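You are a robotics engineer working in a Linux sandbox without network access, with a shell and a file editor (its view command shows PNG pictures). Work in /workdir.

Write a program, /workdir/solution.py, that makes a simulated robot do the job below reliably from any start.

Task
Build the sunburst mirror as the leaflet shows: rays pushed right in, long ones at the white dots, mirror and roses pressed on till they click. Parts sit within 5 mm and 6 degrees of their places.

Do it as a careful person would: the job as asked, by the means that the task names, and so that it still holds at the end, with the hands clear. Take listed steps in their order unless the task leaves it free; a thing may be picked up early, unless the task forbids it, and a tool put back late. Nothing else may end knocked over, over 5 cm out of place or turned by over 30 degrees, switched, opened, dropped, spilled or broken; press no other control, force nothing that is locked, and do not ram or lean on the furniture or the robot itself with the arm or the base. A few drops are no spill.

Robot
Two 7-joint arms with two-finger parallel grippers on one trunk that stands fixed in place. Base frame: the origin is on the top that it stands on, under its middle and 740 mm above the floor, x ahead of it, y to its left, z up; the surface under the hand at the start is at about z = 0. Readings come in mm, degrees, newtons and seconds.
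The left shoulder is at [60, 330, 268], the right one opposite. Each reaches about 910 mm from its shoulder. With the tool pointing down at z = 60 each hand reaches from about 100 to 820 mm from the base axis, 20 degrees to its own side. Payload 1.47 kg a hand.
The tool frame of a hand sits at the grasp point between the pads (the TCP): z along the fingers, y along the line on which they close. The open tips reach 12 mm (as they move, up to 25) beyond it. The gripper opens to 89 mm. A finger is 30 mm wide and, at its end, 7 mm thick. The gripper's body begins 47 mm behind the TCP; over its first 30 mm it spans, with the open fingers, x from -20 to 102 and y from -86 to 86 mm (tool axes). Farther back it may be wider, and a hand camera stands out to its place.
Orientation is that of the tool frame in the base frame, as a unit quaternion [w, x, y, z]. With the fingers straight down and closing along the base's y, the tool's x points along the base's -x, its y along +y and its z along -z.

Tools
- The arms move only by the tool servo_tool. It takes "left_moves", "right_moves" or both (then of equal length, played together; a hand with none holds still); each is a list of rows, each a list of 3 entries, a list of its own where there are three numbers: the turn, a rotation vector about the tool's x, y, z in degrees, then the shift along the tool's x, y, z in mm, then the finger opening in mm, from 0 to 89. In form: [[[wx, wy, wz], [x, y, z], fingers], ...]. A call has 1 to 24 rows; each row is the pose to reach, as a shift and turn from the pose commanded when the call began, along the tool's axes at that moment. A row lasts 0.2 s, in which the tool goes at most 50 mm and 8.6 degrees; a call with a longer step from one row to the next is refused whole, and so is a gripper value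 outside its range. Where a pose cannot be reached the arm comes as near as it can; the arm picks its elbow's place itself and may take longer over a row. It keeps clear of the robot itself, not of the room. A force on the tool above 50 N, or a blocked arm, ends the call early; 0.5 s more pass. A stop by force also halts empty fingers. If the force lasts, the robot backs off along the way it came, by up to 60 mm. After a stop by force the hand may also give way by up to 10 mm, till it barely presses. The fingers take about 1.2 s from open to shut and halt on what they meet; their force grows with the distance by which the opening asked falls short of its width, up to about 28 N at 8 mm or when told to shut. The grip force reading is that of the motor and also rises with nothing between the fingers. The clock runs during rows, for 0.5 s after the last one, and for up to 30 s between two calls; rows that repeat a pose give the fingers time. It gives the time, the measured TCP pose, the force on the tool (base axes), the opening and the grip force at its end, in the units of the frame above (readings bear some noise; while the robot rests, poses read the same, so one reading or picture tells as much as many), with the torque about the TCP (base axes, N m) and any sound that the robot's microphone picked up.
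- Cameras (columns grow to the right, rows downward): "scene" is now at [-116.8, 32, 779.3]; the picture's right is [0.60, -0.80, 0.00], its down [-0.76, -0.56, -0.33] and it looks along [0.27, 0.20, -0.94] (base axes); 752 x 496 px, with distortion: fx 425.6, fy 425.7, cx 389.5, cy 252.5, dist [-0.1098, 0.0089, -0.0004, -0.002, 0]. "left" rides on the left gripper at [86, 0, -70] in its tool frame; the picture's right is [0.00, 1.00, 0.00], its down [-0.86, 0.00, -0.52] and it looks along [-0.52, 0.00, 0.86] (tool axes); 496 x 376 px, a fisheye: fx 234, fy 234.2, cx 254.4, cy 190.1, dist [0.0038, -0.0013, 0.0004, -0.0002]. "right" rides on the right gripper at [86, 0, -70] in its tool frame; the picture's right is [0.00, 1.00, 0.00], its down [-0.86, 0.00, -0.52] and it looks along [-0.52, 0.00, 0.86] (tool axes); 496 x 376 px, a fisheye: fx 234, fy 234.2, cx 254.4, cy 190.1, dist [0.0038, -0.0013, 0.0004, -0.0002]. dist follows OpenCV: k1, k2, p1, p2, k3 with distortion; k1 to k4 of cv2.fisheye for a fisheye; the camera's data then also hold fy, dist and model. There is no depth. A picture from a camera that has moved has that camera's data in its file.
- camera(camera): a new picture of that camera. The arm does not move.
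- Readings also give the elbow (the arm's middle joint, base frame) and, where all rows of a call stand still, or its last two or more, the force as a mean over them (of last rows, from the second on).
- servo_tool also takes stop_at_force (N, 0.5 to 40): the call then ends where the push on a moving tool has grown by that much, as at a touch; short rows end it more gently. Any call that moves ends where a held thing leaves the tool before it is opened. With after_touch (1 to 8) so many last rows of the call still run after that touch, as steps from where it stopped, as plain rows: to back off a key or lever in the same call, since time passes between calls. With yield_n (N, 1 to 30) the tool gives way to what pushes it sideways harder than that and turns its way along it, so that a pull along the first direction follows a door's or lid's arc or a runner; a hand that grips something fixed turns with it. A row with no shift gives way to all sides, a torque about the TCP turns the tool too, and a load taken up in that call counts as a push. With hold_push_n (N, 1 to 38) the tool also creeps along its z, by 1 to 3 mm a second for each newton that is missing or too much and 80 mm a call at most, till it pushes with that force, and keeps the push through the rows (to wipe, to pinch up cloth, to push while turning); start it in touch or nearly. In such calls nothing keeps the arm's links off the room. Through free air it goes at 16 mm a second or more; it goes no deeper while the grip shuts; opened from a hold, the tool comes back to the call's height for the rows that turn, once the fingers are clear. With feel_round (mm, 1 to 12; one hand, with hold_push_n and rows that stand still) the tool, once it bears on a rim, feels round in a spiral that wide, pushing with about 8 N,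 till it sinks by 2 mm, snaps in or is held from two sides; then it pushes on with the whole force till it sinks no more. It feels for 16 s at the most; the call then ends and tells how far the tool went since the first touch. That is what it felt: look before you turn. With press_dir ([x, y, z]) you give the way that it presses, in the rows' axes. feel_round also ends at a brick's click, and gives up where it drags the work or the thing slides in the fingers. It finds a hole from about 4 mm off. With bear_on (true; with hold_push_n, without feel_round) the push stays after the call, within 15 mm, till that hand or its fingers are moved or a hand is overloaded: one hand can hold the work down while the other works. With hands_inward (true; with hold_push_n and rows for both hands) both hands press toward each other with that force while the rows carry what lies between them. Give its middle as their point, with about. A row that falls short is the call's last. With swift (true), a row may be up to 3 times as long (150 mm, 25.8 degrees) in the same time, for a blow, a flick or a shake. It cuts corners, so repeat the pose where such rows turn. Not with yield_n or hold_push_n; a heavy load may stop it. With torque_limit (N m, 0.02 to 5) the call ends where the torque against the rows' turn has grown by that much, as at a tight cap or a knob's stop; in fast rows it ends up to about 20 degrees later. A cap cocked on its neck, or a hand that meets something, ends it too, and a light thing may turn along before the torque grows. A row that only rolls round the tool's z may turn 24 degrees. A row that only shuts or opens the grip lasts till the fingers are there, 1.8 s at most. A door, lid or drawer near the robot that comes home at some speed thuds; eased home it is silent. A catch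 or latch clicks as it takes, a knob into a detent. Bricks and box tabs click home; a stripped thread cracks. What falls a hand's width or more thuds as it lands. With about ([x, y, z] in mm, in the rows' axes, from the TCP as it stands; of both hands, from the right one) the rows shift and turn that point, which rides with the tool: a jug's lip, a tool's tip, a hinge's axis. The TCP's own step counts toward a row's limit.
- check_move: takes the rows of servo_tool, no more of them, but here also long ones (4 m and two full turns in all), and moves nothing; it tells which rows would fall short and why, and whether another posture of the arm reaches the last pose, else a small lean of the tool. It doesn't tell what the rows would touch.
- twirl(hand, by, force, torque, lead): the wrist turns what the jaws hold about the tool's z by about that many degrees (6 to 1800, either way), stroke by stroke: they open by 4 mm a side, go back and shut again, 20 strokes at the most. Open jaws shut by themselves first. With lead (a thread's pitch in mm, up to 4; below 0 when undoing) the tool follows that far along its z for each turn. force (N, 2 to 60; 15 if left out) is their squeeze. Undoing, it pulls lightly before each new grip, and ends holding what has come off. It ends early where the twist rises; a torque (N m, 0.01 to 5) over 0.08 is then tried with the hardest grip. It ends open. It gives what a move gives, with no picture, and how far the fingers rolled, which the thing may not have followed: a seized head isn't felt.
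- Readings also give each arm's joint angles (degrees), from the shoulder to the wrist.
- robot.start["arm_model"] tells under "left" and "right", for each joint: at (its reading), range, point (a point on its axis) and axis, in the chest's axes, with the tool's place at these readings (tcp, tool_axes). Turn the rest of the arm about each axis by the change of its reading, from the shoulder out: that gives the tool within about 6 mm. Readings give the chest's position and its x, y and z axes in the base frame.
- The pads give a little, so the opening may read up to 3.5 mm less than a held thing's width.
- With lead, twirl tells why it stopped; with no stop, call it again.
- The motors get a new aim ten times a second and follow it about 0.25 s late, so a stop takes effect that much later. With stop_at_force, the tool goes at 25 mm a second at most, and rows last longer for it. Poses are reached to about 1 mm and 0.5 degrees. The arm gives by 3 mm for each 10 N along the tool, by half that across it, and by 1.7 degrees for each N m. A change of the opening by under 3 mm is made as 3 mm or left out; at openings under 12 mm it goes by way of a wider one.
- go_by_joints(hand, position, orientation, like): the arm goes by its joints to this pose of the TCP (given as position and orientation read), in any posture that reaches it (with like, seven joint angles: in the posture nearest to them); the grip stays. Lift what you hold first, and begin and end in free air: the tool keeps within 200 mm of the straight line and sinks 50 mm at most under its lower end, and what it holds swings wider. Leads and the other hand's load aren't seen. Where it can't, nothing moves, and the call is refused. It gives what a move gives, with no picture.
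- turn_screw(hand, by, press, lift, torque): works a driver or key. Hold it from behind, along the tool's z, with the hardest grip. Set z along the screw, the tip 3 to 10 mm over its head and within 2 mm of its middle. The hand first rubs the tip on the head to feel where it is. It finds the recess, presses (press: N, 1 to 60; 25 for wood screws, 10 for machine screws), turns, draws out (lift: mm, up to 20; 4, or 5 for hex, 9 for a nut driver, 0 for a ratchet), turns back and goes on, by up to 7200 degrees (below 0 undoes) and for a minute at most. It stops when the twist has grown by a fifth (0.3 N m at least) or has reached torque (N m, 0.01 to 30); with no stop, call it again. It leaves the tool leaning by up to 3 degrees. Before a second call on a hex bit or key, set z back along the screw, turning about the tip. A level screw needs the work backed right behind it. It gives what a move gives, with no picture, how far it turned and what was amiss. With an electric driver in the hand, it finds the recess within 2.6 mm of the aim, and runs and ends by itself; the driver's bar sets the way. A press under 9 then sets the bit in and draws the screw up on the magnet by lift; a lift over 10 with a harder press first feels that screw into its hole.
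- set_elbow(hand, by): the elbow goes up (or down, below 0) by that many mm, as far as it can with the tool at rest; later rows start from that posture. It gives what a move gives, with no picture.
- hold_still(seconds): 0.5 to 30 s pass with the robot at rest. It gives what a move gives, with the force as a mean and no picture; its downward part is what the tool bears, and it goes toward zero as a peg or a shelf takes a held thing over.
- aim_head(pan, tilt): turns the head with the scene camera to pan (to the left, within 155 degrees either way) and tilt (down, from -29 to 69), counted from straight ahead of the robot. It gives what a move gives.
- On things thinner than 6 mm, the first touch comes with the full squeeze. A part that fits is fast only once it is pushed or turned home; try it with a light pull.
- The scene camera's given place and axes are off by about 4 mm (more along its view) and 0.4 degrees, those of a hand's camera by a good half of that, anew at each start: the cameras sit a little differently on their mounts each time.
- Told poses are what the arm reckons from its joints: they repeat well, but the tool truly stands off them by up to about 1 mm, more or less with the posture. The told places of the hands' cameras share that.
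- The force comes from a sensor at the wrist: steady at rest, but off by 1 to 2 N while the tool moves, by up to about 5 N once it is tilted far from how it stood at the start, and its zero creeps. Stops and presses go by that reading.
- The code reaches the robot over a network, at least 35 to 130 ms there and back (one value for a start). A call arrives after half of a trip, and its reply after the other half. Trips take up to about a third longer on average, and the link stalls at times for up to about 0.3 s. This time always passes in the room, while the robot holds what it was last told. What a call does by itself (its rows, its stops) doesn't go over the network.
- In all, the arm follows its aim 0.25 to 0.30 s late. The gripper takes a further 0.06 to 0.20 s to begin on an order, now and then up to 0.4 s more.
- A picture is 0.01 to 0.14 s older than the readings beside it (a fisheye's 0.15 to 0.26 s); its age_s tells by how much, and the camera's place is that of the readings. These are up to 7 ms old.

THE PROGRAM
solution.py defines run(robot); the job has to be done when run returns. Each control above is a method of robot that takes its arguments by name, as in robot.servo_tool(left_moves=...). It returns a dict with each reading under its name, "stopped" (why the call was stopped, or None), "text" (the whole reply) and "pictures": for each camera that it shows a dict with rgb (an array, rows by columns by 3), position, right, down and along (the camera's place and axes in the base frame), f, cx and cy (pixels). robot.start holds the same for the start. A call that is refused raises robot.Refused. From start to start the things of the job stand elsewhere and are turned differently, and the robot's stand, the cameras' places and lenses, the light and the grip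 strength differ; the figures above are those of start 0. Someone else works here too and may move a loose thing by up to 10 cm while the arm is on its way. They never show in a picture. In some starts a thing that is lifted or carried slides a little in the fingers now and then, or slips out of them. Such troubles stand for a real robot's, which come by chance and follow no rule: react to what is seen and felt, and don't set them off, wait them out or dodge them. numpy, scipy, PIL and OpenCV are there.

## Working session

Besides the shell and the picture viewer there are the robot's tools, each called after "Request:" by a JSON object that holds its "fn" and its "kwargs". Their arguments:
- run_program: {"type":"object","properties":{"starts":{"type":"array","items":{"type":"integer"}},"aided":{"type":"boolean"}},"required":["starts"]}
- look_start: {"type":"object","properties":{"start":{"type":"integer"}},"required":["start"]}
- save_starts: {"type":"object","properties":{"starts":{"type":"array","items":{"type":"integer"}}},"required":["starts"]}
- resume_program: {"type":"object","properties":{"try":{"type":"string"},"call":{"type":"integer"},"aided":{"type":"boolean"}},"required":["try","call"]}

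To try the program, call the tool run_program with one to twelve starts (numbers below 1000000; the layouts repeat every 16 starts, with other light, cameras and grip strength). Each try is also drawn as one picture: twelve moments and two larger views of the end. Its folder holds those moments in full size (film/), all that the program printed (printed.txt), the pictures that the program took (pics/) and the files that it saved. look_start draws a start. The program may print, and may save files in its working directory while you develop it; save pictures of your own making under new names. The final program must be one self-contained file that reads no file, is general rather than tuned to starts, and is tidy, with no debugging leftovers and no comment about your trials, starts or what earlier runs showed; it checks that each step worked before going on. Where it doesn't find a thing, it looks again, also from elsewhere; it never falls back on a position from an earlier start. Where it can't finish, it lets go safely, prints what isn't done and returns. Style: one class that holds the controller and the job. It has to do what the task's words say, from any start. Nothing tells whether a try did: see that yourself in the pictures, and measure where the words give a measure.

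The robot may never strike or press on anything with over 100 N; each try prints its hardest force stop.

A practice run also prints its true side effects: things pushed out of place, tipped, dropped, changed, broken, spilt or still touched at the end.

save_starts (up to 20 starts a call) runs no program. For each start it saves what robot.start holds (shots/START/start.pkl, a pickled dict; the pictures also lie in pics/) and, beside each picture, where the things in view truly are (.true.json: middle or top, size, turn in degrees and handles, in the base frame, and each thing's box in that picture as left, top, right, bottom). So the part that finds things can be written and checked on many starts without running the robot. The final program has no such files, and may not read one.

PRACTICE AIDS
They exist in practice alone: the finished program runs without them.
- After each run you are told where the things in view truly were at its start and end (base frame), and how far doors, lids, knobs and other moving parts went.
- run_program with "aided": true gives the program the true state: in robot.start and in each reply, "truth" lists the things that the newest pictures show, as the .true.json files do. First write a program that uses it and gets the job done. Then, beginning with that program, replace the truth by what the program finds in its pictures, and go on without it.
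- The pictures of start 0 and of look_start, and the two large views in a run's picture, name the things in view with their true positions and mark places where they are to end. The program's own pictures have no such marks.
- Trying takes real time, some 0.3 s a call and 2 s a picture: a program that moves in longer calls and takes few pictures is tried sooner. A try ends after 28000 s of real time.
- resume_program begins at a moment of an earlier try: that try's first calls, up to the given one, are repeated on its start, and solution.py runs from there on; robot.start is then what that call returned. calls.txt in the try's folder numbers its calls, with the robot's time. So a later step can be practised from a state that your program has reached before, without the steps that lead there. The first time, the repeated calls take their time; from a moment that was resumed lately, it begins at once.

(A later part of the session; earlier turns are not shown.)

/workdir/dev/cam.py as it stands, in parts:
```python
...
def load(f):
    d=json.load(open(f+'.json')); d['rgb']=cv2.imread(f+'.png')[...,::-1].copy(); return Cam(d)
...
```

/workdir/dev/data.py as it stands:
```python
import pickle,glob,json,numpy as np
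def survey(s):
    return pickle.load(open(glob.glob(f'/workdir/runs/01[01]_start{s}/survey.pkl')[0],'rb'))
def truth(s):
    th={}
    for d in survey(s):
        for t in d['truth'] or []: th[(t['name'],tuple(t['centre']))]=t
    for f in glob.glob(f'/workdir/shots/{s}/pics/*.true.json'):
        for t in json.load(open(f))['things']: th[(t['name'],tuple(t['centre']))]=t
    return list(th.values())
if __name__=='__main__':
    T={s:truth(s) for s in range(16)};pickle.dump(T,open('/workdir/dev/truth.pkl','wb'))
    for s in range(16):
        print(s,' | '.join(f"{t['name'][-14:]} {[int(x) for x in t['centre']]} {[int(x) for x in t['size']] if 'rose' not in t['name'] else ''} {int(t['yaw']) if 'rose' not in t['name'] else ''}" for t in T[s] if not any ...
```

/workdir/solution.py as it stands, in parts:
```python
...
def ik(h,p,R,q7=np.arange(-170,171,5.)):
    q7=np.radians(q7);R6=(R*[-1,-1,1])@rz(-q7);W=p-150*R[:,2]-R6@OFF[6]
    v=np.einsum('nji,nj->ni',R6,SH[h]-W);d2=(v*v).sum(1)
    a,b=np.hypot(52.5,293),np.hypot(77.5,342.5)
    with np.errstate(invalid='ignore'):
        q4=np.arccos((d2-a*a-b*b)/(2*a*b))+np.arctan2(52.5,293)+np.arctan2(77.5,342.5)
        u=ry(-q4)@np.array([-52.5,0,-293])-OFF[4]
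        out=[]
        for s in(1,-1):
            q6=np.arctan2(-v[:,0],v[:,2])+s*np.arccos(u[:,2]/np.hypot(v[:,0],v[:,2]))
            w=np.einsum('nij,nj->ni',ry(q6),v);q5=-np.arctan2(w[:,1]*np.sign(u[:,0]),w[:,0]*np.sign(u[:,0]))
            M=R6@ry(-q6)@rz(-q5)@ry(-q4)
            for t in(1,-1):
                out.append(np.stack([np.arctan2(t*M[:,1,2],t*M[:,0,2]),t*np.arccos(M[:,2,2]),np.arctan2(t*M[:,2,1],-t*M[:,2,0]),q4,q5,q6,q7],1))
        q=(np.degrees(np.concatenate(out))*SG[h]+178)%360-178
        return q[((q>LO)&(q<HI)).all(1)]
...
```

View /workdir/pics/m1.png

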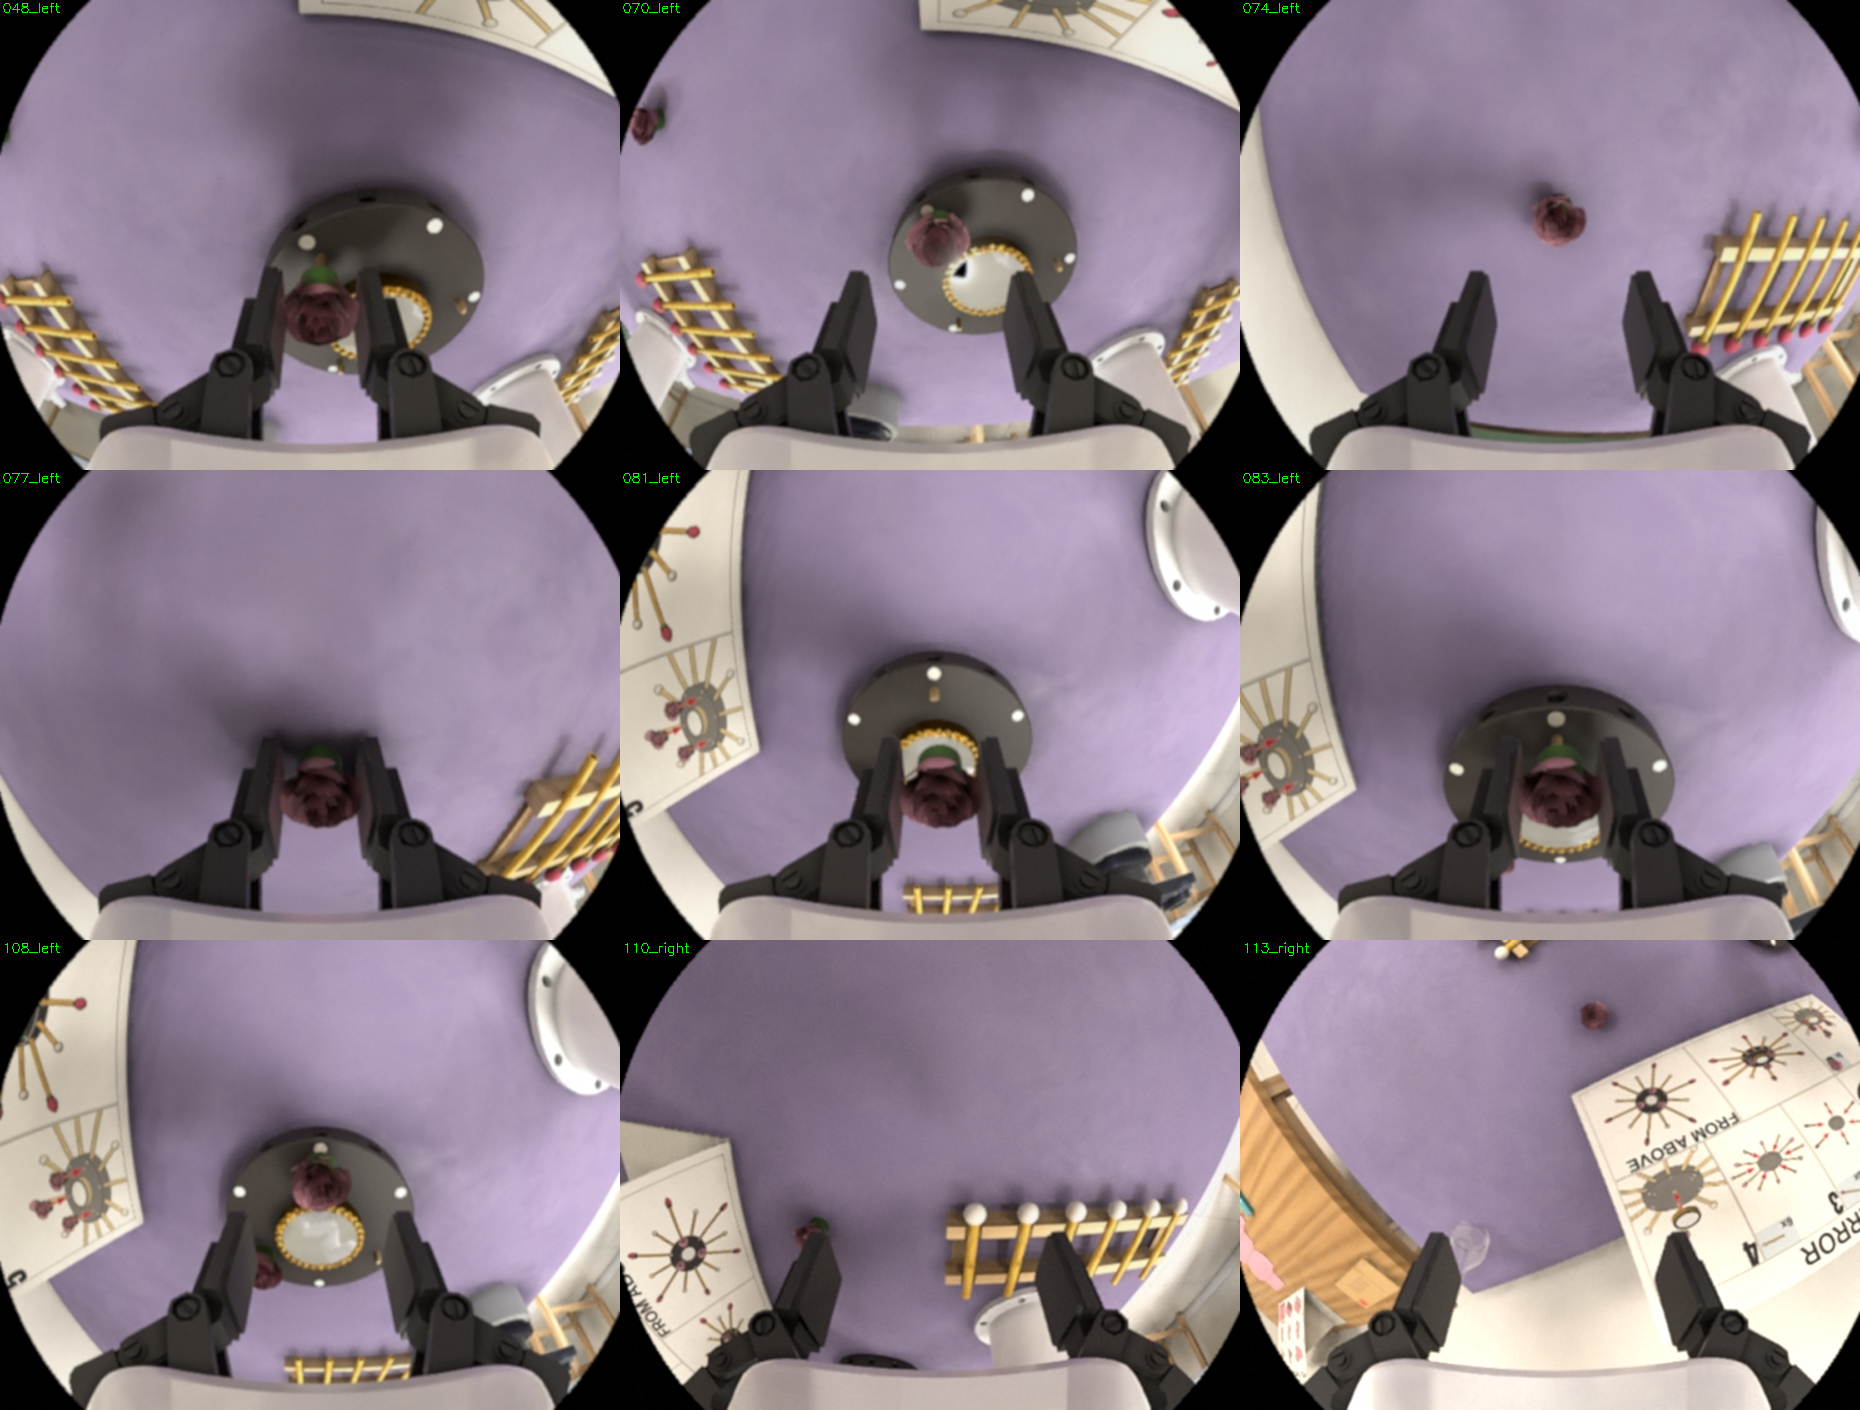

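```bash
cd /workdir && cat > src/00_head.py <<'E'
"""Builds the sunburst mirror: six long rays, six short rays, the mirror, then three roses.

The table is surveyed with all three cameras, the hub is carried to a place where the whole star
fits, and each part is then found again close up, fitted and checked. Lengths are in mm and angles
in degrees, in the base frame unless said otherwise.
"""
from types import SimpleNamespace as Record

import cv2
import numpy as np
from scipy import ndimage
from scipy.optimize import least_squares
from scipy.spatial.transform import Rotation

HANDS = ("left", "right")
UP = np.array([0.0, 0.0, 1.0])

# The kit.
HUB_RADIUS, HUB_TOP = 66.0, 20.0
DOT_RING, DOT_Z = 60.0, 20.5
PEG_RING, PEG_TOP = 48.0, 33.0
HOLE_Z, HOLE_BOTTOM = 12.3, 44.0
ROD_RADIUS, RACK_Z, RACK_PITCH = 4.0, 18.0, 40.0
SEAT_Z = 23.0
RAYS = {
    "long": Record(length=161.0, rod=136.0, head_at=149.0, head_radius=10.0, grip_at=82.0,
                   rails=(37.0, 121.0), colour="pink", first_hole=0),
    "short": Record(length=106.0, rod=89.0, head_at=98.0, head_radius=8.0, grip_at=54.0,
                    rails=(25.0, 81.0), colour="white", first_hole=30),
}
ROUND = {
    "hub": Record(radius=HUB_RADIUS, height=PEG_TOP, grip_z=47.0, width=10.0, opening=34),
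    "mirror": Record(radius=29.0, height=11.0, grip_z=25.0, width=57.6, opening=72),
    "rose": Record(radius=16.5, height=29.0, grip_z=26.5, width=31.5, opening=48),
}
COUNTS = {"hub": 1, "long": 6, "short": 6, "mirror": 1, "rose": 3}
LEAFLET = Record(width=436.0, depth=210.0, ridge=150.0, height=285.0)

# The robot. Link shapes are those of the right arm; the left arm is its mirror image.
SHOULDER = {"left": np.array([60.0, 330.0, 268.0]), "right": np.array([60.0, -330.0, 268.0])}
JOINT_SIGN = {"left": np.array([-1.0, 1, -1, 1, -1, 1, -1]), "right": np.ones(7)}
JOINT_LOW = np.array([-175.0, -116, -175, -3, -175, -95, -175])
JOINT_HIGH = np.array([175.0, 118, 175, 181, 175, 178, 175])
JOINT_OFFSET = np.array([[0, 0, 0], [0, 0, 0], [0, 0, 293], [52.5, 0, 0], [-77.5, 0, 342.5],
                         [0, 0, 0], [-76, 0, 97.0]])
FLANGE_TO_TCP, FINGER_TIP = 150.0, 25.0
LINK_CAPSULES = [
    (0, (0, 0, -250), (0, 0, 0), 48), (0, (0, 30, 0), (0, 50, 0), 48),
    (1, (0, 85, 0), (0, 85, 110), 40), (1, (0, 55, 115), (0, 0, 125), 44),
    (1, (0, 0, 160), (0, 0, 200), 44), (2, (20, 20, -50), (45, 40, -10), 42),
    (2, (52, 0, 0), (52, -65, 0), 42), (3, (-25, -65, 30), (-77, -65, 90), 38),
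    (3, (-77, 0, 100), (-77, 0, 180), 44), (4, (0, -5, -135), (0, -15, -100), 40),
    (4, (0, -60, -80), (0, -60, 0), 34), (5, (0, -10, 0), (0, 20, 0), 42),
    (5, (-76, 0, -5), (-76, 0, 70), 42), (6, (0, 0, -135), (0, 0, -95), 38),
    (6, (0, -28, -72), (0, 28, -72), 30), (6, (50, 0, -82), (88, 0, -76), 22),
    (6, (-42, 0, -92), (-42, 0, -92), 25),
]
MAST_CAPSULES = [((0, 0, 0), (0, 0, 20), 52), ((-75, 0, 70), (60, 0, 70), 30),
                 ((0, 0, 80), (-100, 0, 750), 28), ((-110, 0, 780), (-110, 0, 820), 75)]
RAISED = np.array([0.0, -30, 0, 115, 0, 92, 0])
E
cat > src/10_geometry.py <<'E'


# ---------------------------------------------------------------- geometry

def norm(vectors):
    return np.linalg.norm(vectors, axis=-1)


def wrap(angle, period=360.0):
    return (angle + period / 2) % period - period / 2


def heading(yaw):
    """Level unit vectors at these angles."""
    yaw = np.radians(yaw)
    return np.stack([np.cos(yaw), np.sin(yaw), np.zeros_like(yaw)], -1)


def yaw_of(vector):
    return np.degrees(np.arctan2(vector[..., 1], vector[..., 0]))


def at_height(point, z):
    return np.array([point[0], point[1], z], float)


def turn(axis, angle):
    """Rotation matrices about x (0), y (1) or z (2), for any array of angles."""
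    angle = np.radians(angle)
    i, j = (axis + 1) % 3, (axis + 2) % 3
    matrix = np.zeros(np.shape(angle) + (3, 3))
    matrix[..., axis, axis] = 1
    matrix[..., i, i] = matrix[..., j, j] = np.cos(angle)
    matrix[..., j, i] = np.sin(angle)
    matrix[..., i, j] = -matrix[..., j, i]
    return matrix


def tool_down(yaw, pitch=0.0, roll=0.0):
    """Tool axes with the fingers down and the camera's side toward yaw, then leaned."""
    return turn(2, yaw) @ turn(0, 180.0) @ turn(1, pitch) @ turn(0, roll)


def segment_distance(points, start, end):
    along = np.subtract(end, start)
    offset = points - start
    share = np.clip(offset @ along / max(along @ along, 1e-9), 0, 1)
    return norm(offset - share[..., None] * along)


def forward_kinematics(hand, joints):
    """Origins and axes of the seven links for each row of joint angles; the last is the tool."""
    angles = np.atleast_2d(joints) * JOINT_SIGN[hand]
    origin, axes = np.tile(SHOULDER[hand], (len(angles), 1)), np.eye(3)
    origins, frames = [], []
    for j in range(7):
        origin = origin + axes @ JOINT_OFFSET[j]
        axes = axes @ turn(1 if j % 2 else 2, angles[:, j])
        origins.append(origin)
        frames.append(axes)
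    origins[-1] = origin + FLANGE_TO_TCP * axes[:, :, 2]
    frames[-1] = axes * [-1, -1, 1]
    return np.stack(origins, 1), np.stack(frames, 1)


def inverse_kinematics(hand, position, axes):
    """All postures that put the tool at this pose, for a sweep of the last joint."""
    q7 = np.arange(-162.0, 163, 6)
    wrist_axes = (axes * [-1, -1, 1]) @ turn(2, -q7)
    wrist = position - FLANGE_TO_TCP * axes[:, 2] - wrist_axes @ JOINT_OFFSET[6]
    back = np.einsum("nji,nj->ni", wrist_axes, SHOULDER[hand] - wrist)
    upper, fore = JOINT_OFFSET[2] + JOINT_OFFSET[3], JOINT_OFFSET[4]
    straight = np.arctan2(upper[0], upper[2]) - np.arctan2(fore[0], fore[2])
    found = []
    with np.errstate(invalid="ignore"):
        bend = (norm(back) ** 2 - upper @ upper - fore @ fore) / (2 * norm(upper) * norm(fore))
        q4 = np.degrees(np.arccos(bend) + straight)
        arm = turn(1, -q4) @ -upper - fore
        spread = np.arccos(arm[:, 2] / np.hypot(back[:, 0], back[:, 2]))
        for wrist_side in (1, -1):
            q6 = np.degrees(np.arctan2(-back[:, 0], back[:, 2]) + wrist_side * spread)
            q5 = -yaw_of(np.einsum("nij,nj->ni", turn(1, q6), back) * np.sign(arm[:, :1]))
            top = wrist_axes @ turn(1, -q6) @ turn(2, -q5) @ turn(1, -q4)
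            for side in (1, -1):
                q1, q3 = yaw_of(side * top[:, :, 2]), yaw_of(side * top[:, 2] * [-1, 1, 0])
                q2 = side * np.degrees(np.arccos(top[:, 2, 2]))
                found.append(np.stack([q1, q2, q3, q4, q5, q6, q7], 1))
        joints = wrap(np.concatenate(found) * JOINT_SIGN[hand])
        return joints[joint_room(joints) > 0]


def joint_room(joints):
    """Degrees to spare before a joint comes near its end or the elbow near straight."""
    room = np.minimum(joints - JOINT_LOW, JOINT_HIGH - joints).min(-1) - 8
    return np.minimum(room, 2 * (joints[..., 3] - 40))


def follow(hand, joints, position, axes):
    """The postures in which a short straight tool move ends: the least change of the joints."""
    for _ in range(2):
        origins, frames = forward_kinematics(hand, joints)
        spin = np.stack([frames[:, j, :, 1 if j % 2 else 2] for j in range(7)], 1)
        spin = spin * JOINT_SIGN[hand][:, None]
        rates = np.concatenate([np.cross(spin, origins[:, -1:] - origins), 200 * spin], 2)
        twist = Rotation.from_matrix(axes @ frames[:, -1].transpose(0, 2, 1)).as_rotvec()
        error = np.concatenate([position - origins[:, -1], 200 * twist], 1)[..., None]
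        step = rates @ np.linalg.solve(rates.transpose(0, 2, 1) @ rates + 9 * np.eye(6), error)
        joints = joints + np.degrees(step[..., 0])
    return joints


def link_balls(hand):
    """Balls that fill the arm down to the gripper's body: link, centre in that link, radius."""
    rows = [(link, *centre, radius) for link, start, end, radius in LINK_CAPSULES
            for centre in np.linspace(start, end, int(np.ceil(norm(np.subtract(end, start)) / 43)) + 1)]
    rows = np.array(rows)
    link, radius = rows[:, 0].astype(int), rows[:, 4]
    first, second = np.nonzero((link[None] - link[:, None] >= 3) & (link[None] >= 4))
    apart = radius[first] + radius[second] + np.where((link[first] == 1) & (link[second] == 4), 46, 25)
    return Record(link=link, centre=rows[:, 1:4] * [1, JOINT_SIGN[hand][0], 1], radius=radius,
                  first=first, second=second, apart=apart)


def finger_reach(opening):
    """How far the finger tips stand beyond the TCP; they draw back as they open."""
    return np.interp(opening, [0, 40, 58, 75, 89], [FINGER_TIP, FINGER_TIP, 23.5, 19.5, 13])


def finger_balls(opening):
    """Balls (x, y, z, radius in the tool frame) that fill the two fingers."""
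    half, tip = opening / 2, finger_reach(opening)
    balls = [(x, half + 3.5, tip - 4, 4) for x in (-11.5, -4, 4, 11.5)]
    balls += [(x, half + 6, tip - 23, 6.5) for x in (-9, 0, 9)]
    balls += [(x, half + 8, tip - 45, 10) for x in (-6, 6)] + [(0, half + 26, -54, 18)]
    return np.concatenate([balls, np.multiply(balls, [1, -1, 1, 1])])


def leaflet_distance(leaflet, points):
    """Distance from the tent-shaped leaflet, below zero inside it."""
    back, side, z = np.moveaxis((points - leaflet.foot) @ turn(2, leaflet.yaw), -1, 0)
    rear = LEAFLET.depth - LEAFLET.ridge
    faces = np.max([(LEAFLET.ridge * z - LEAFLET.height * back) / np.hypot(LEAFLET.ridge, LEAFLET.height),
                    (rear * z + LEAFLET.height * (back - LEAFLET.depth)) / np.hypot(rear, LEAFLET.height),
                    z - LEAFLET.height], 0)
    ends = np.abs(side) - LEAFLET.width / 2
    return np.where(np.minimum(faces, ends) > 0, np.hypot(faces, ends), np.maximum(faces, ends))


def table_inset(table, points):
    """How far points lie inside the table's edges, below zero beyond them."""
    local = ((points - table.centre) @ turn(2, table.yaw))[..., :2]
    return (table.half - np.abs(local)).min(-1)


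def outline(part):
    """A part as upright slabs with round ends: (start, end, radius, top), in the plane."""
    if part.kind in ROUND:
        shape, centre = ROUND[part.kind], part.at[:2]
        return [(centre, centre, shape.radius, HUB_TOP if part.kind == "hub" else part.at[2] + shape.height)]
    ray = RAYS[part.kind]
    head = part.at + ray.head_at * part.axis
    return [(part.at[:2], head[:2], ROD_RADIUS, head[2] + ROD_RADIUS),
            (head[:2], head[:2], ray.head_radius + 1, head[2] + ray.head_radius)]
E
cat > src/20_vision.py <<'E'


# ---------------------------------------------------------------- pictures

def ramp(values, none, full):
    return np.clip((values - none) / (full - none), 0, 1)


def blur(image, sigma):
    return cv2.GaussianBlur(image.astype(np.float32), (0, 0), sigma)


def read_picture(picture):
    """A picture's camera, and maps from 0 to 1 of the kit's colours, judged against the table's."""
    left, _, right = np.linalg.svd(np.array([picture["right"], picture["down"], picture["along"]]).T)
    levels = np.log(blur(picture["rgb"], 0.7) + 8)
    light, red, blue = levels[..., 1], levels[..., 0] - levels[..., 1], levels[..., 2] - levels[..., 1]
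    cloth = (red + blue > 0.2) & (np.abs(red - blue) < 0.2) & (light > 4)
    if cloth.sum() > 2000:
        red, blue = red - np.median(red[cloth]) + 0.14, blue - np.median(blue[cloth]) + 0.16
        light = light - np.median(light[cloth])
    else:
        light = light - 4.8
    neutral = ramp(red + blue, 0.2, 0.12) * ramp(blue, -0.3, -0.2)
    return Record(
        eye=np.array(picture["position"], float), axes=left @ right, fisheye=picture["model"] == "fisheye",
        focal=np.array([picture["f"], picture["fy"]]), middle=np.array([picture["cx"], picture["cy"]]),
        dist=np.array(picture["dist"], float), rgb=picture["rgb"], light=light,
        lit=(ndimage.minimum_filter(light, 5) > -2.1).astype(np.float32),
        table=ramp(red + blue, 0.13, 0.21) * ramp(red, 0.32, 0.26) * ramp(light, -1.5, -1.2),
        gold=ramp(blue, -0.25, -0.5) * ramp(red, 0.02, 0.1),
        pink=ramp(red, 0.5, 0.66) * ramp(blue, -0.05, 0.05),
        rose=ramp(red, 0.22, 0.32) * ramp(red, 0.72, 0.62) * ramp(blue, -0.16, -0.06) * ramp(light, 0.2, 0),
        green=ramp(red, 0.04, -0.08) * ramp(blue, -0.08, -0.2),
        dark=neutral * ramp(light, 0.15, -0.1), white=neutral * ramp(light, 0.05, 0.35))


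def project(view, points):
    """Pixels of points; far off the picture for those that the lens doesn't see."""
    x, y, z = np.moveaxis((points - view.eye) @ view.axes, -1, 0)
    k, off_axis = view.dist, np.hypot(x, y) + 1e-9
    angle = np.arctan2(off_axis, z)
    if view.fisheye:
        scale = angle * np.polyval([*k[3::-1], 1], angle ** 2) / off_axis
        u, v = x * scale, y * scale
    else:
        x, y = x / np.maximum(z, 1), y / np.maximum(z, 1)
        r2 = x * x + y * y
        scale = 1 + r2 * (k[0] + r2 * (k[1] + r2 * k[4]))
        u = x * scale + 2 * k[2] * x * y + k[3] * (r2 + 2 * x * x)
        v = y * scale + 2 * k[3] * x * y + k[2] * (r2 + 2 * y * y)
    pixels = np.stack([u, v], -1) * view.focal + view.middle
    return np.where((angle < (1.05 if view.fisheye else 0.9))[..., None], pixels, -999.0)


def sample(view, image, points):
    """An image's values where it shows these points, zero where it doesn't."""
    pixels = project(view, points)
    return ndimage.map_coordinates(image, [pixels[..., 1], pixels[..., 0]], order=1, output=np.float32)


def along_sight(view, point, z):
    """The point at height z that the camera sees in line with the given one."""
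    return view.eye + (point - view.eye) * (z - view.eye[2]) / (point[2] - view.eye[2])


def level_grid(centre, half, step):
    """Points at the centre's height that cover a rectangle round it."""
    x, y = (np.arange(-(h // step), h // step + 1) * step for h in np.broadcast_to(half, 2))
    return centre + np.stack(np.meshgrid(x, y, [0.0], indexing="ij"), -1)[:, :, 0]


def peaks(score, grid, least, size, most=40):
    """The places of a score map's local maxima, the best first."""
    rows, columns = np.nonzero((score == ndimage.maximum_filter(score, size)) & (score > least))
    return [grid[rows[i], columns[i]] for i in np.argsort(-score[rows, columns])[:most]]


def ring_mean(image, step, inner, outer):
    distance = norm(level_grid(np.zeros(3), outer, step))
    kernel = ((distance >= inner) & (distance <= outer)).astype(np.float32)
    return cv2.filter2D(image, -1, kernel / kernel.sum(), borderType=cv2.BORDER_CONSTANT)


def find_table(views):
    """The table's rectangle, with a map of where any camera saw its bare top."""
    grid = level_grid(np.array([100.0, 0, 0]), (800, 1300), 4.0)
    bare = np.any([sample(view, view.table, grid) > 0.5 for view in views], 0)
    labels, _ = ndimage.label(ndimage.binary_opening(bare, iterations=4))
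    top = labels == np.bincount(labels[labels > 0]).argmax()
    centre, size, yaw = cv2.minAreaRect(grid[top][:, :2].astype(np.float32))
    return Record(centre=at_height(centre, 0), half=np.array(size) / 2 - 8, yaw=yaw, grid=grid, bare=bare)


def bare_at(table, points):
    cells = (points - table.grid[0, 0])[..., :2] / 4.0
    return ndimage.map_coordinates(table.bare.astype(np.float32), np.moveaxis(cells, -1, 0), order=1)


def find_leaflet(table):
    """The middle of the leaflet's front foot and the way to its back, from the table it covers."""
    covered = ~table.bare & (table_inset(table, table.grid) > 0)
    depth = ndimage.distance_transform_edt(covered)
    labels, _ = ndimage.label(depth > 0.6 * depth.max())
    core = table.grid[labels == labels.flat[depth.argmax()]]
    middle = core.mean(0)
    back = np.linalg.svd(core - middle, full_matrices=False)[2][1]
    back *= np.sign(back @ (middle - table.centre))
    half = LEAFLET.width / 2
    edge = [((0, side, 0), (1, 0, 0)) for side in np.linspace(10 - half, half - 10, 40)]
    edge += [((far, end * half, 0), (0, -end, 0)) for far in np.linspace(10, 120, 12) for end in (1, -1)]
    places, inward = np.array(edge).transpose(1, 0, 2)
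    gaps = np.array([-12, -6, -2, 2, 6, 12])
    probes = places + gaps[:, None, None] * inward
    feet = level_grid(middle - back * LEAFLET.depth / 2, 60, 3.0).reshape(-1, 3)
    fits = []
    for yaw in yaw_of(back) + np.arange(-12, 12.1, 1):
        score = bare_at(table, feet[:, None, None] + probes @ turn(2, yaw).T).mean(2) @ -np.sign(gaps)
        fits.append(Record(score=score.max() / 3, foot=feet[score.argmax()], yaw=yaw))
    return max(fits, key=lambda fit: fit.score)


def find_tall_things(views, table, leaflet):
    """Places above which no camera saw plain table: something stands there, if only glass."""
    grid = table.grid[::2, ::2]
    standing = (table_inset(table, grid) > 25) & (leaflet_distance(leaflet, grid) > 90)
    for base in (np.zeros(3), *SHOULDER.values()):
        standing &= norm((grid - base)[..., :2]) > 160
    for view in views:
        rough = blur(np.abs(blur(view.light, 0.8) - blur(view.light, 2.5)), 2)
        if (view.table > 0.5).sum() > 2000:
            plain = (view.table > 0.5) & (rough < 1.6 * np.median(rough[view.table > 0.5]) + 0.002)
            plain = ndimage.binary_erosion(plain, iterations=3).astype(np.float32)
            for z in (15, 50, 85, 120):
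                standing &= sample(view, plain, grid + z * UP) < 0.5
    labels, count = ndimage.label(ndimage.binary_opening(standing, iterations=1))
    blobs = [grid[labels == label] for label in range(1, count + 1)]
    return [(blob.mean(0), norm(blob - blob.mean(0)).max() + 25) for blob in blobs if len(blob) >= 12]
E
cat > dev/build.sh <<'E'
#!/bin/bash
# build.sh [dev-hook]
cd /workdir; cat src/*.py > dev/sol.py
if [ -n "$1" ]; then cat dev/sol.py dev/$1.py > solution.py; else cp dev/sol.py solution.py; fi
E
chmod +x dev/build.sh; dev/build.sh; cat > /tmp/t.py <<'E'
import sys,time;sys.path.insert(0,'dev')
from data import *
from sol import *
np.set_printoptions(precision=0,suppress=True,linewidth=200)
ims=[]
for s in range(16):
    t0=time.time();V=[read_picture(d) for d in survey(s)];t=find_table(V);l=find_leaflet(t);ta=find_tall_things(V,t,l)
    print(s,t.centre[:2],t.half,round(t.yaw,1),'leaf',l.foot[:2],round(l.yaw),round(l.score,2),[(c[:2],round(r)) for c,r in ta],round(time.time()-t0,1))
    if s in(0,4,7,12):
        C=l.foot+np.array([[b,e*LEAFLET.width/2,z] for e in(1,-1) for b,z in((0,0),(LEAFLET.ridge,LEAFLET.height),(LEAFLET.depth,0))])@turn(2,l.yaw).T
        for v in sorted(V,key=lambda v:-(sample(v,v.lit,C)>0).sum()-.1*v.fisheye)[:3]:
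            im=v.rgb.copy()
            for i,j in((0,1),(1,2),(2,0),(3,4),(4,5),(5,3),(0,3),(1,4),(2,5)):
                for p in project(v,np.linspace(C[i],C[j],50)): cv2.circle(im,tuple(p.round().astype(int).tolist()),1,(0,200,0),-1)
            ims.append(cv2.resize(im,(496,376)))
cv2.imwrite('pics/m1.png',np.vstack([np.hstack(ims[i:i+4]) for i in(0,4,8)])[...,::-1])
E
python /tmp/t.py
```

```text
0 [267. 203.] [361. 712.] 0.3 leaf [491.  13.] 75 0.1 [(array([-32., 482.]), 78), (array([144., 482.]), 134), (array([ 138., -155.]), 66), (array([180., 170.]), 58), (array([519., 380.]), 135), (array([569., 872.]), 70)] 1.7
1 [  32. -304.] [360. 712.] -0.0 leaf [-114. -283.] -174 0.2 [(array([-188., -980.]), 145), (array([ 178., -977.]), 223), (array([ 168., -595.]), 47), (array([ 198., -545.]), 47), (array([ 230., -383.]), 108)] 1.6
2 [ 220. -150.] [714. 360.] 90.0 leaf [ 377. -192.] 0 0.69 [(array([ -28., -173.]), 65), (array([  91., -522.]), 77), (array([154., 132.]), 99), (array([ 146., -484.]), 51), (array([156., 480.]), 41), (array([ 444., -743.]), 57)] 1.5
3 [ 274. -192.] [708. 362.] 90.0 leaf [ 409. -188.] 1 0.45 [(array([ -13., -508.]), 74), (array([-20., 176.]), 49), (array([136., 152.]), 73), (array([ 149., -481.]), 60), (array([ 225., -372.]), 49), (array([ 248., -100.]), 41), (array([ 499., -775.]), 87), (array([ 587., -855.]), 49)] 1.5
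4 [ 24. 308.] [360. 720.] 0.0 leaf [-106.  366.] -184 0.5 [(array([-255.,  985.]), 78), (array([-191.,  886.]), 47), (array([-148.,  985.]), 57), (array([144., 980.]), 269), (array([197., 637.]), 66), (array([269.,   1.]), 53)] 1.4
5 [ 268. -212.] [720. 360.] 90.0 leaf [ 354. -377.] -68 0.08 [(array([ 384., -840.]), 472), (array([ 81., 151.]), 47), (array([154., 148.]), 86), (array([ 454., -157.]), 157)] 1.5
6 [ 30. 316.] [724. 354.] 90.0 leaf [-87. 279.] 179 0.71 [(array([ 53., 988.]), 371), (array([170., 193.]), 55), (array([195., 597.]), 67)] 1.6
7 [  80. -244.] [704. 356.] 90.0 leaf [ -63. -172.] 180 0.67 [(array([ 158., -493.]), 64), (array([ 235., -543.]), 98), (array([ 232., -319.]), 128)] 1.6
8 [ 80. 266.] [722. 352.] 90.0 leaf [-33. 281.] 177 0.69 [(array([ 88., 939.]), 357), (array([228., 597.]), 89), (array([342.,  46.]), 75), (array([354., 139.]), 51)] 1.5
9 [ 269. -206.] [711. 361.] 89.6 leaf [ 408. -221.] 1 0.67 [(array([-31., 178.]), 69), (array([133., 147.]), 99), (array([ 143., -488.]), 78), (array([ 166., -166.]), 65), (array([ 228., -451.]), 76), (array([ 392., -884.]), 45), (array([ 524., -880.]), 121), (array([ 499., -779.]), 88)] 1.5
10 [ 270. -210.] [362. 710.] -0.0 leaf [ 389. -132.] 3 0.74 [(array([ -33., -883.]), 54), (array([  36., -539.]), 90), (array([ 338., -881.]), 351), (array([  94., -150.]), 59), (array([180., 110.]), 108), (array([ 507., -757.]), 106)] 1.8
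11 [  30. -294.] [358. 706.] 0.0 leaf [-101. -231.] -172 0.19 [(array([165., -83.]), 59), (array([ 233., -600.]), 101), (array([ 264., -372.]), 74)] 1.7
12 [ 269. -204.] [359. 717.] 0.3 leaf [ 369. -202.] 6 0.7 [(array([  44., -884.]), 129), (array([ 144., -499.]), 72), (array([175., 159.]), 107), (array([175., -55.]), 62), (array([ 267., -881.]), 98), (array([ 228., -362.]), 60), (array([ 525., -878.]), 130), (array([ 498., -774.]), 82)] 1.6
13 [ 74. 268.] [357. 723.] 0.4 leaf [-66. 268.] 180 0.62 [(array([ 79., 943.]), 364), (array([-125.,  836.]), 41), (array([ 192., -136.]), 38)] 1.6
14 [ 82. 246.] [718. 366.] 90.0 leaf [-61. 288.] -176 0.67 [(array([165., 480.]), 55), (array([267., 300.]), 50), (array([371., 924.]), 74)] 1.5
15 [ 267. -295.] [710. 364.] 89.6 leaf [ 375. -392.] 0 0.63 [(array([  20., -569.]), 52), (array([  84., -587.]), 51), (array([ 151., -486.]), 51), (array([ 205., -566.]), 83), (array([209.,  65.]), 92), (array([ 292., -972.]), 65), (array([ 543., -876.]), 207)] 1.5
```

View /workdir/pics/m1.png

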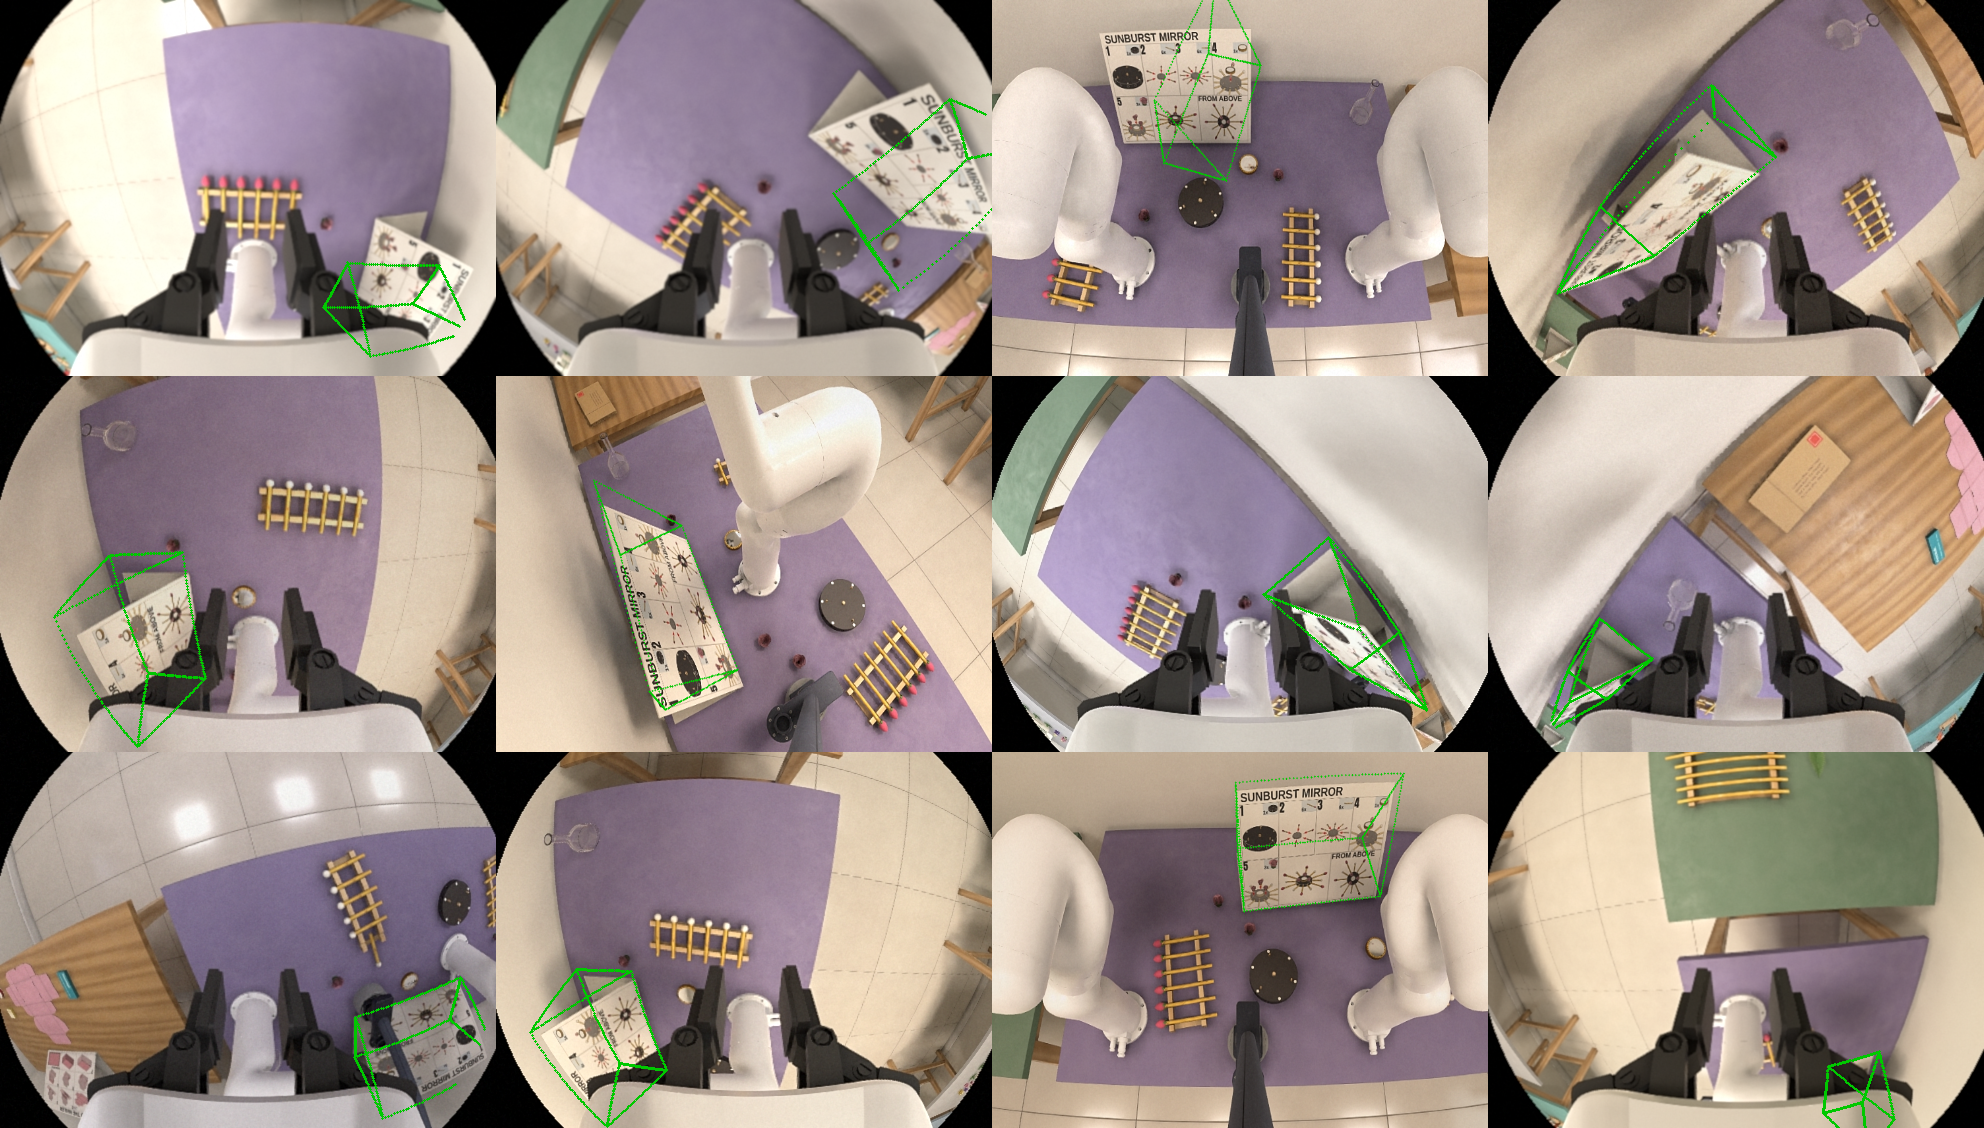

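```bash
cd /workdir && python - <<'E'
s=open('src/20_vision.py').read()
s=s[:s.index('def find_table')]
s+='''def find_table(views):
    """The table's rectangle, with a map of where any camera saw its bare top."""
    grid = level_grid(np.array([100.0, 0, 0]), (800, 1300), 4.0)
    bare = np.any([sample(view, ndimage.grey_opening(view.table, 5), grid) > 0.5 for view in views], 0)
    labels, _ = ndimage.label(ndimage.binary_opening(bare, iterations=4))
    top = labels == np.bincount(labels[labels > 0]).argmax()
    yaw = wrap(cv2.minAreaRect(grid[top][:, :2].astype(np.float32))[2], 90)
    low, high = np.percentile(grid[top] @ turn(2, yaw), [0.5, 99.5], axis=0)
    return Record(centre=turn(2, yaw) @ (low + high) / 2, half=(high - low)[:2] / 2, yaw=yaw,
                  grid=grid, bare=bare.astype(np.float32))


def bare_at(table, points):
    cells = (points - table.grid[0, 0])[..., :2] / 4.0
    return ndimage.map_coordinates(table.bare, np.moveaxis(cells, -1, 0), order=1)


def find_leaflet(table):
    """The middle of the leaflet's front foot and the way to its back, from the table it covers."""
    half = LEAFLET.width / 2
    edge = [((0, side, 0), (1, 0, 0)) for side in np.linspace(25 - half, half - 25, 20)]
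    edge += [((far, end * half, 0), (0, -end, 0)) for far in np.linspace(25, 125, 6) for end in (1, -1)]
    places, inward = np.array(edge).transpose(1, 0, 2)

    def best_fit(feet, yaws, gaps):
        gaps, fits = np.concatenate([gaps, np.negative(gaps)]), []
        for yaw in yaws:
            probes = (places + gaps[:, None, None] * inward) @ turn(2, yaw).T
            score = -2 * (bare_at(table, feet[:, None, None] + probes).mean(2) * np.sign(gaps)).mean(1)
            fits.append(Record(score=score.max(), foot=feet[score.argmax()], yaw=yaw))
        return max(fits, key=lambda fit: fit.score)

    covered = ring_mean((1 - table.bare) * (table_inset(table, table.grid) > 0), 4.0, 0, 90)
    middle = np.median(table.grid[covered > 0.95 * covered.max()], 0)
    back = turn(2, table.yaw)[:, table.half.argmin()]
    back = back * np.sign(back @ (middle - table.centre))
    rough = best_fit(level_grid(middle - back * LEAFLET.depth / 2, 140, 10.0).reshape(-1, 3),
                     yaw_of(back) + np.arange(-40, 41, 4), [8, 16, 24])
    leaflet = best_fit(level_grid(rough.foot, 24, 2.0).reshape(-1, 3), rough.yaw + np.arange(-4, 4.1, 0.5), [2, 6])
    leaflet.to_wall = back
    return leaflet


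def find_tall_things(views, table, leaflet, slabs):
    """Middles and radii of other things on the table. Glass shows as table that is nowhere plain."""
    grid = table.grid[::2, ::2]
    standing = (table_inset(table, grid) > 35) & (leaflet_distance(leaflet, grid) > 90)
    for start, end, radius, _ in slabs:
        standing &= segment_distance(grid[..., :2], start, end) > radius + 90
    for view in views:
        rough = blur(np.abs(blur(view.light, 0.8) - blur(view.light, 2.5)), 2)
        if (view.table > 0.5).sum() > 2000:
            plain = (view.table > 0.5) & (rough < 1.5 * np.median(rough[view.table > 0.5]) + 0.001)
            plain = ndimage.binary_erosion(plain, iterations=4).astype(np.float32)
            for z in (15, 45, 75):
                standing &= sample(view, plain, grid + z * UP) < 0.5
    labels, count = ndimage.label(ndimage.binary_opening(standing))
    blobs = [grid[labels == label] for label in range(1, count + 1)]
    return [(blob.mean(0), np.clip(8 * np.sqrt(len(blob) / np.pi) + 15, 55, 90))
            for blob in blobs if len(blob) >= 12]


def open_grid(view, scene, z):
    """Points over the table at height z, and which of them the view shows clear of the leaflet."""
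    grid = level_grid(at_height(scene.table.centre, z), np.abs(turn(2, scene.table.yaw)[:2, :2]) @ scene.table.half + 60, 2.0)
    coarse = grid[::4, ::4]
    seen = (sample(view, view.lit, coarse) > 0.9) & (norm(coarse - view.eye) < 2.8 * view.focal[0])
    seen &= norm(coarse - view.eye) < 1.9 * (view.eye[2] - z)
    for height in np.arange(z, min(LEAFLET.height, view.eye[2]), 16):
        share = (height - z) / (view.eye[2] - z)
        seen &= leaflet_distance(scene.leaflet, coarse + share * (view.eye - coarse)) > 8
    return grid, seen.repeat(4, 0).repeat(4, 1)[:grid.shape[0], :grid.shape[1]]


def sighting(view, kind, at, score, **more):
    """A part as one view shows it; nearer views count for more."""
    return Record(kind=kind, at=at, score=score, weight=score * (view.focal[0] / norm(at - view.eye)) ** 2, **more)


def spot_rays(view, scene, kind):
    """Rays, each as its tip and the way to its head: a head's colour with a gold rod of the right length."""
    ray = RAYS[kind]
    grid, seen = open_grid(view, scene, 15.0)
    colour = getattr(view, ray.colour)
    gold, ways = blur(view.gold, 0.6), heading(np.arange(0, 360, 1.5))[:, None]
    across = np.cross(ways, UP)
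    rod = ways * np.linspace(ray.head_at - ray.rod + 6, ray.head_at - 10, 24)[:, None]
    beyond = ways * np.array([-26, -22, -18, *(ray.head_at + np.array([14, 18, 22, 26]))])[:, None]
    heads = sample(view, colour, grid)
    found = []
    for head in peaks((ring_mean(heads, 2.0, 0, 7) - 0.7 * ring_mean(heads, 2.0, 14, 18)) * seen, grid, 0.25, 7):
        along = sample(view, gold, head + rod)
        beside = np.mean([sample(view, gold, head + rod + side * across) for side in (11, -11)], (0, 2))
        ends = sample(view, gold, head + beyond).reshape(-1, 2, 4).mean(2).max(1)
        fit = along.reshape(-1, 3, 8).mean(2).min(1) - beside - ends - sample(view, view.gold, head[None])
        if kind == "short":
            fit -= sample(view, view.pink, head + beyond).max(1)
        best = fit.argmax()
        if fit[best] > 0.35:
            near = np.clip(fit - 0.8 * fit[best], 0, None) * (ways[:, 0] @ ways[best, 0] > 0.98)
            way = heading(yaw_of(near @ ways[:, 0]))
            found.append(sighting(view, kind, head + ray.head_at * way, fit[best], axis=-way))
    return found


def spot_roses(view, scene):
    grid, seen = open_grid(view, scene, 19.0)
    petals = sample(view, view.rose, grid)
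    score = ring_mean(petals - 3 * sample(view, view.pink, grid), 2.0, 0, 16) - ring_mean(petals, 2.0, 24, 30)
    score *= seen & (table_inset(scene.table, grid) > 0)
    return [sighting(view, "rose", at_height(at, 0), 1.0) for at in peaks(score, grid, 0.4, 15)]


def spot_mirror(view, scene):
    """The mirror: a gold ring, closed all round, with no gold just outside it."""
    grid, seen = open_grid(view, scene, 8.0)
    gold = sample(view, view.gold, grid)
    score = ring_mean(gold, 2.0, 23, 29) - ring_mean(gold, 2.0, 35, 40) - ring_mean(gold, 2.0, 0, 17)
    ways, found = heading(np.arange(0, 360, 5.0))[:, None], []
    for at in peaks(score * seen * (table_inset(scene.table, grid) > 0), grid, 0.15, 15, 8):
        rim = sample(view, view.gold, at + ways * np.arange(22, 31)[:, None]).max(1)
        closed = np.sort(rim.reshape(12, 6).mean(1))[1]
        if closed > 0.25:
            found.append(sighting(view, "mirror", at_height(at, 0), closed))
    return found


def spot_hub(view, scene):
    """The hub: a dark disc with six bright dots. Its yaw is that of a dot with a rose peg."""
    grid, seen = open_grid(view, scene, DOT_Z)
    light = sample(view, view.light, grid)
    dark = sample(view, view.dark * view.lit, grid)
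    dots = np.clip(blur(light, 1) - ndimage.grey_opening(blur(light, 1), 7), 0, 0.5) * 2
    dots = ndimage.maximum_filter(dots * (1 - ring_mean(sample(view, view.gold, grid), 2.0, 0, 5)), 2)
    likely = seen & (ring_mean(dark, 2.0, 34, 64) > 0.4) & (table_inset(scene.table, grid) > 0)
    cells = np.argwhere(likely & (ring_mean(sample(view, view.table, grid), 2.0, 34, 62) < 0.1))
    if not len(cells):
        return []
    yaws = np.arange(0, 360, 2.0)
    ring = cells[:, None] + 31 + np.rint(heading(yaws)[:, :2] * DOT_RING / 2).astype(int)
    round_ring = np.pad(dots, 31)[ring[..., 0], ring[..., 1]].reshape(-1, 6, 30)
    score = np.sort(round_ring, 1)[:, 1:4].mean(1) - round_ring.mean((1, 2))[:, None]
    cell, turned = np.unravel_index(score.argmax(), score.shape)
    if score[cell, turned] < 0.3:
        return []
    return [sighting(view, "hub", at_height(grid[tuple(cells[cell])], 0), score[cell, turned], yaw=yaws[turned])]


def spot(view, scene, kind):
    if kind in RAYS:
        return spot_rays(view, scene, kind)
    return {"hub": spot_hub, "mirror": spot_mirror, "rose": spot_roses}[kind](view, scene)


def middle_of(part):
    return part.at + part.axis * RAYS[part.kind].length / 2 if part.kind in RAYS else part.at


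def merge_sightings(sightings):
    """One record for each part, the best attested first."""
    parts = []
    for seen in sorted(sightings, key=lambda seen: -seen.weight):
        same = [part for part in parts if norm((middle_of(part) - middle_of(seen))[:2]) < 22]
        if same:
            same[0].score += seen.score
        else:
            parts.append(Record(**vars(seen)))
    return sorted(parts, key=lambda part: -part.score)
'''
open('src/20_vision.py','w').write(s)
E
sed -i 's/ridge=150.0, height=285.0/ridge=142.0, height=275.0/' src/00_head.py
dev/build.sh; cat > dev/t_survey.py <<'E'
import sys,time;sys.path.insert(0,'/workdir/dev')
from data import *
from sol import *
np.set_printoptions(precision=0,suppress=True,linewidth=200)
T=pickle.load(open('/workdir/dev/truth.pkl','rb'));KN={'hub':'hub','long':'long rosebud','short':'short pearl','mirror':'mirror','rose':'paper rose'};W={}
for s in map(int,sys.argv[1:] or range(16)):
    t0=time.time();V=[read_picture(d) for d in survey(s)];t=find_table(V);l=find_leaflet(t);sc=Record(table=t,leaflet=l);o='';parts=[]
    for k in COUNTS:
        P=merge_sightings([x for v in V for x in spot(v,sc,k)]);tr=np.array([x['centre'] for x in T[s] if KN[k] in x['name']]);n=COUNTS[k];parts+=P[:n]
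        e=[norm((tr-middle_of(p))[:,:2]).min() for p in P[:n]]
        o+=f" | {k} {len(P)} e{max([x for x in e if x<50 or k!='rose'],default=-1):.0f} s{min([p.score for p in P[:n]],default=0):.1f}"+''.join(f' X{p.score:.1f}{middle_of(p)[:2]}' for p in P[n:])
    ta=find_tall_things(V,t,l,[x for p in parts for x in outline(p)]+[(b[:2],b[:2],63,0) for b in(np.zeros(3),*SHOULDER.values())])
    print(s,t.centre[:2],t.half,round(t.yaw,1),'leaf',l.foot[:2],round(l.yaw),round(l.score,2),*[f'{c[:2]}{round(r)}' for c,r in ta],o,round(time.time()-t0))
    W[s]=(t,l,ta,parts)
if len(W)==16: pickle.dump(W,open('/workdir/dev/worlds.pkl','wb'))
E
python dev/t_survey.py
```

```text
Traceback (most recent call last):
  File "/workdir/dev/t_survey.py", line 9, in <module>
    P=merge_sightings([x for v in V for x in spot(v,sc,k)]);tr=np.array([x['centre'] for x in T[s] if KN[k] in x['name']]);n=COUNTS[k];parts+=P[:n]
                                             ~~~~^^^^^^^^
  File "/workdir/dev/sol.py", line 458, in spot
    return spot_rays(view, scene, kind)
  File "/workdir/dev/sol.py", line 402, in spot_rays
    fit = along.reshape(-1, 3, 8).mean(2).min(1) - beside - ends - sample(view, view.gold, head[None])
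          ~~~~~~~~~~~~~~~~~~~~~~~~~~~~~~~~~~~~~~~~~~~~~~~~^~~~~~
ValueError: operands could not be broadcast together with shapes (240,) (210,) 
```

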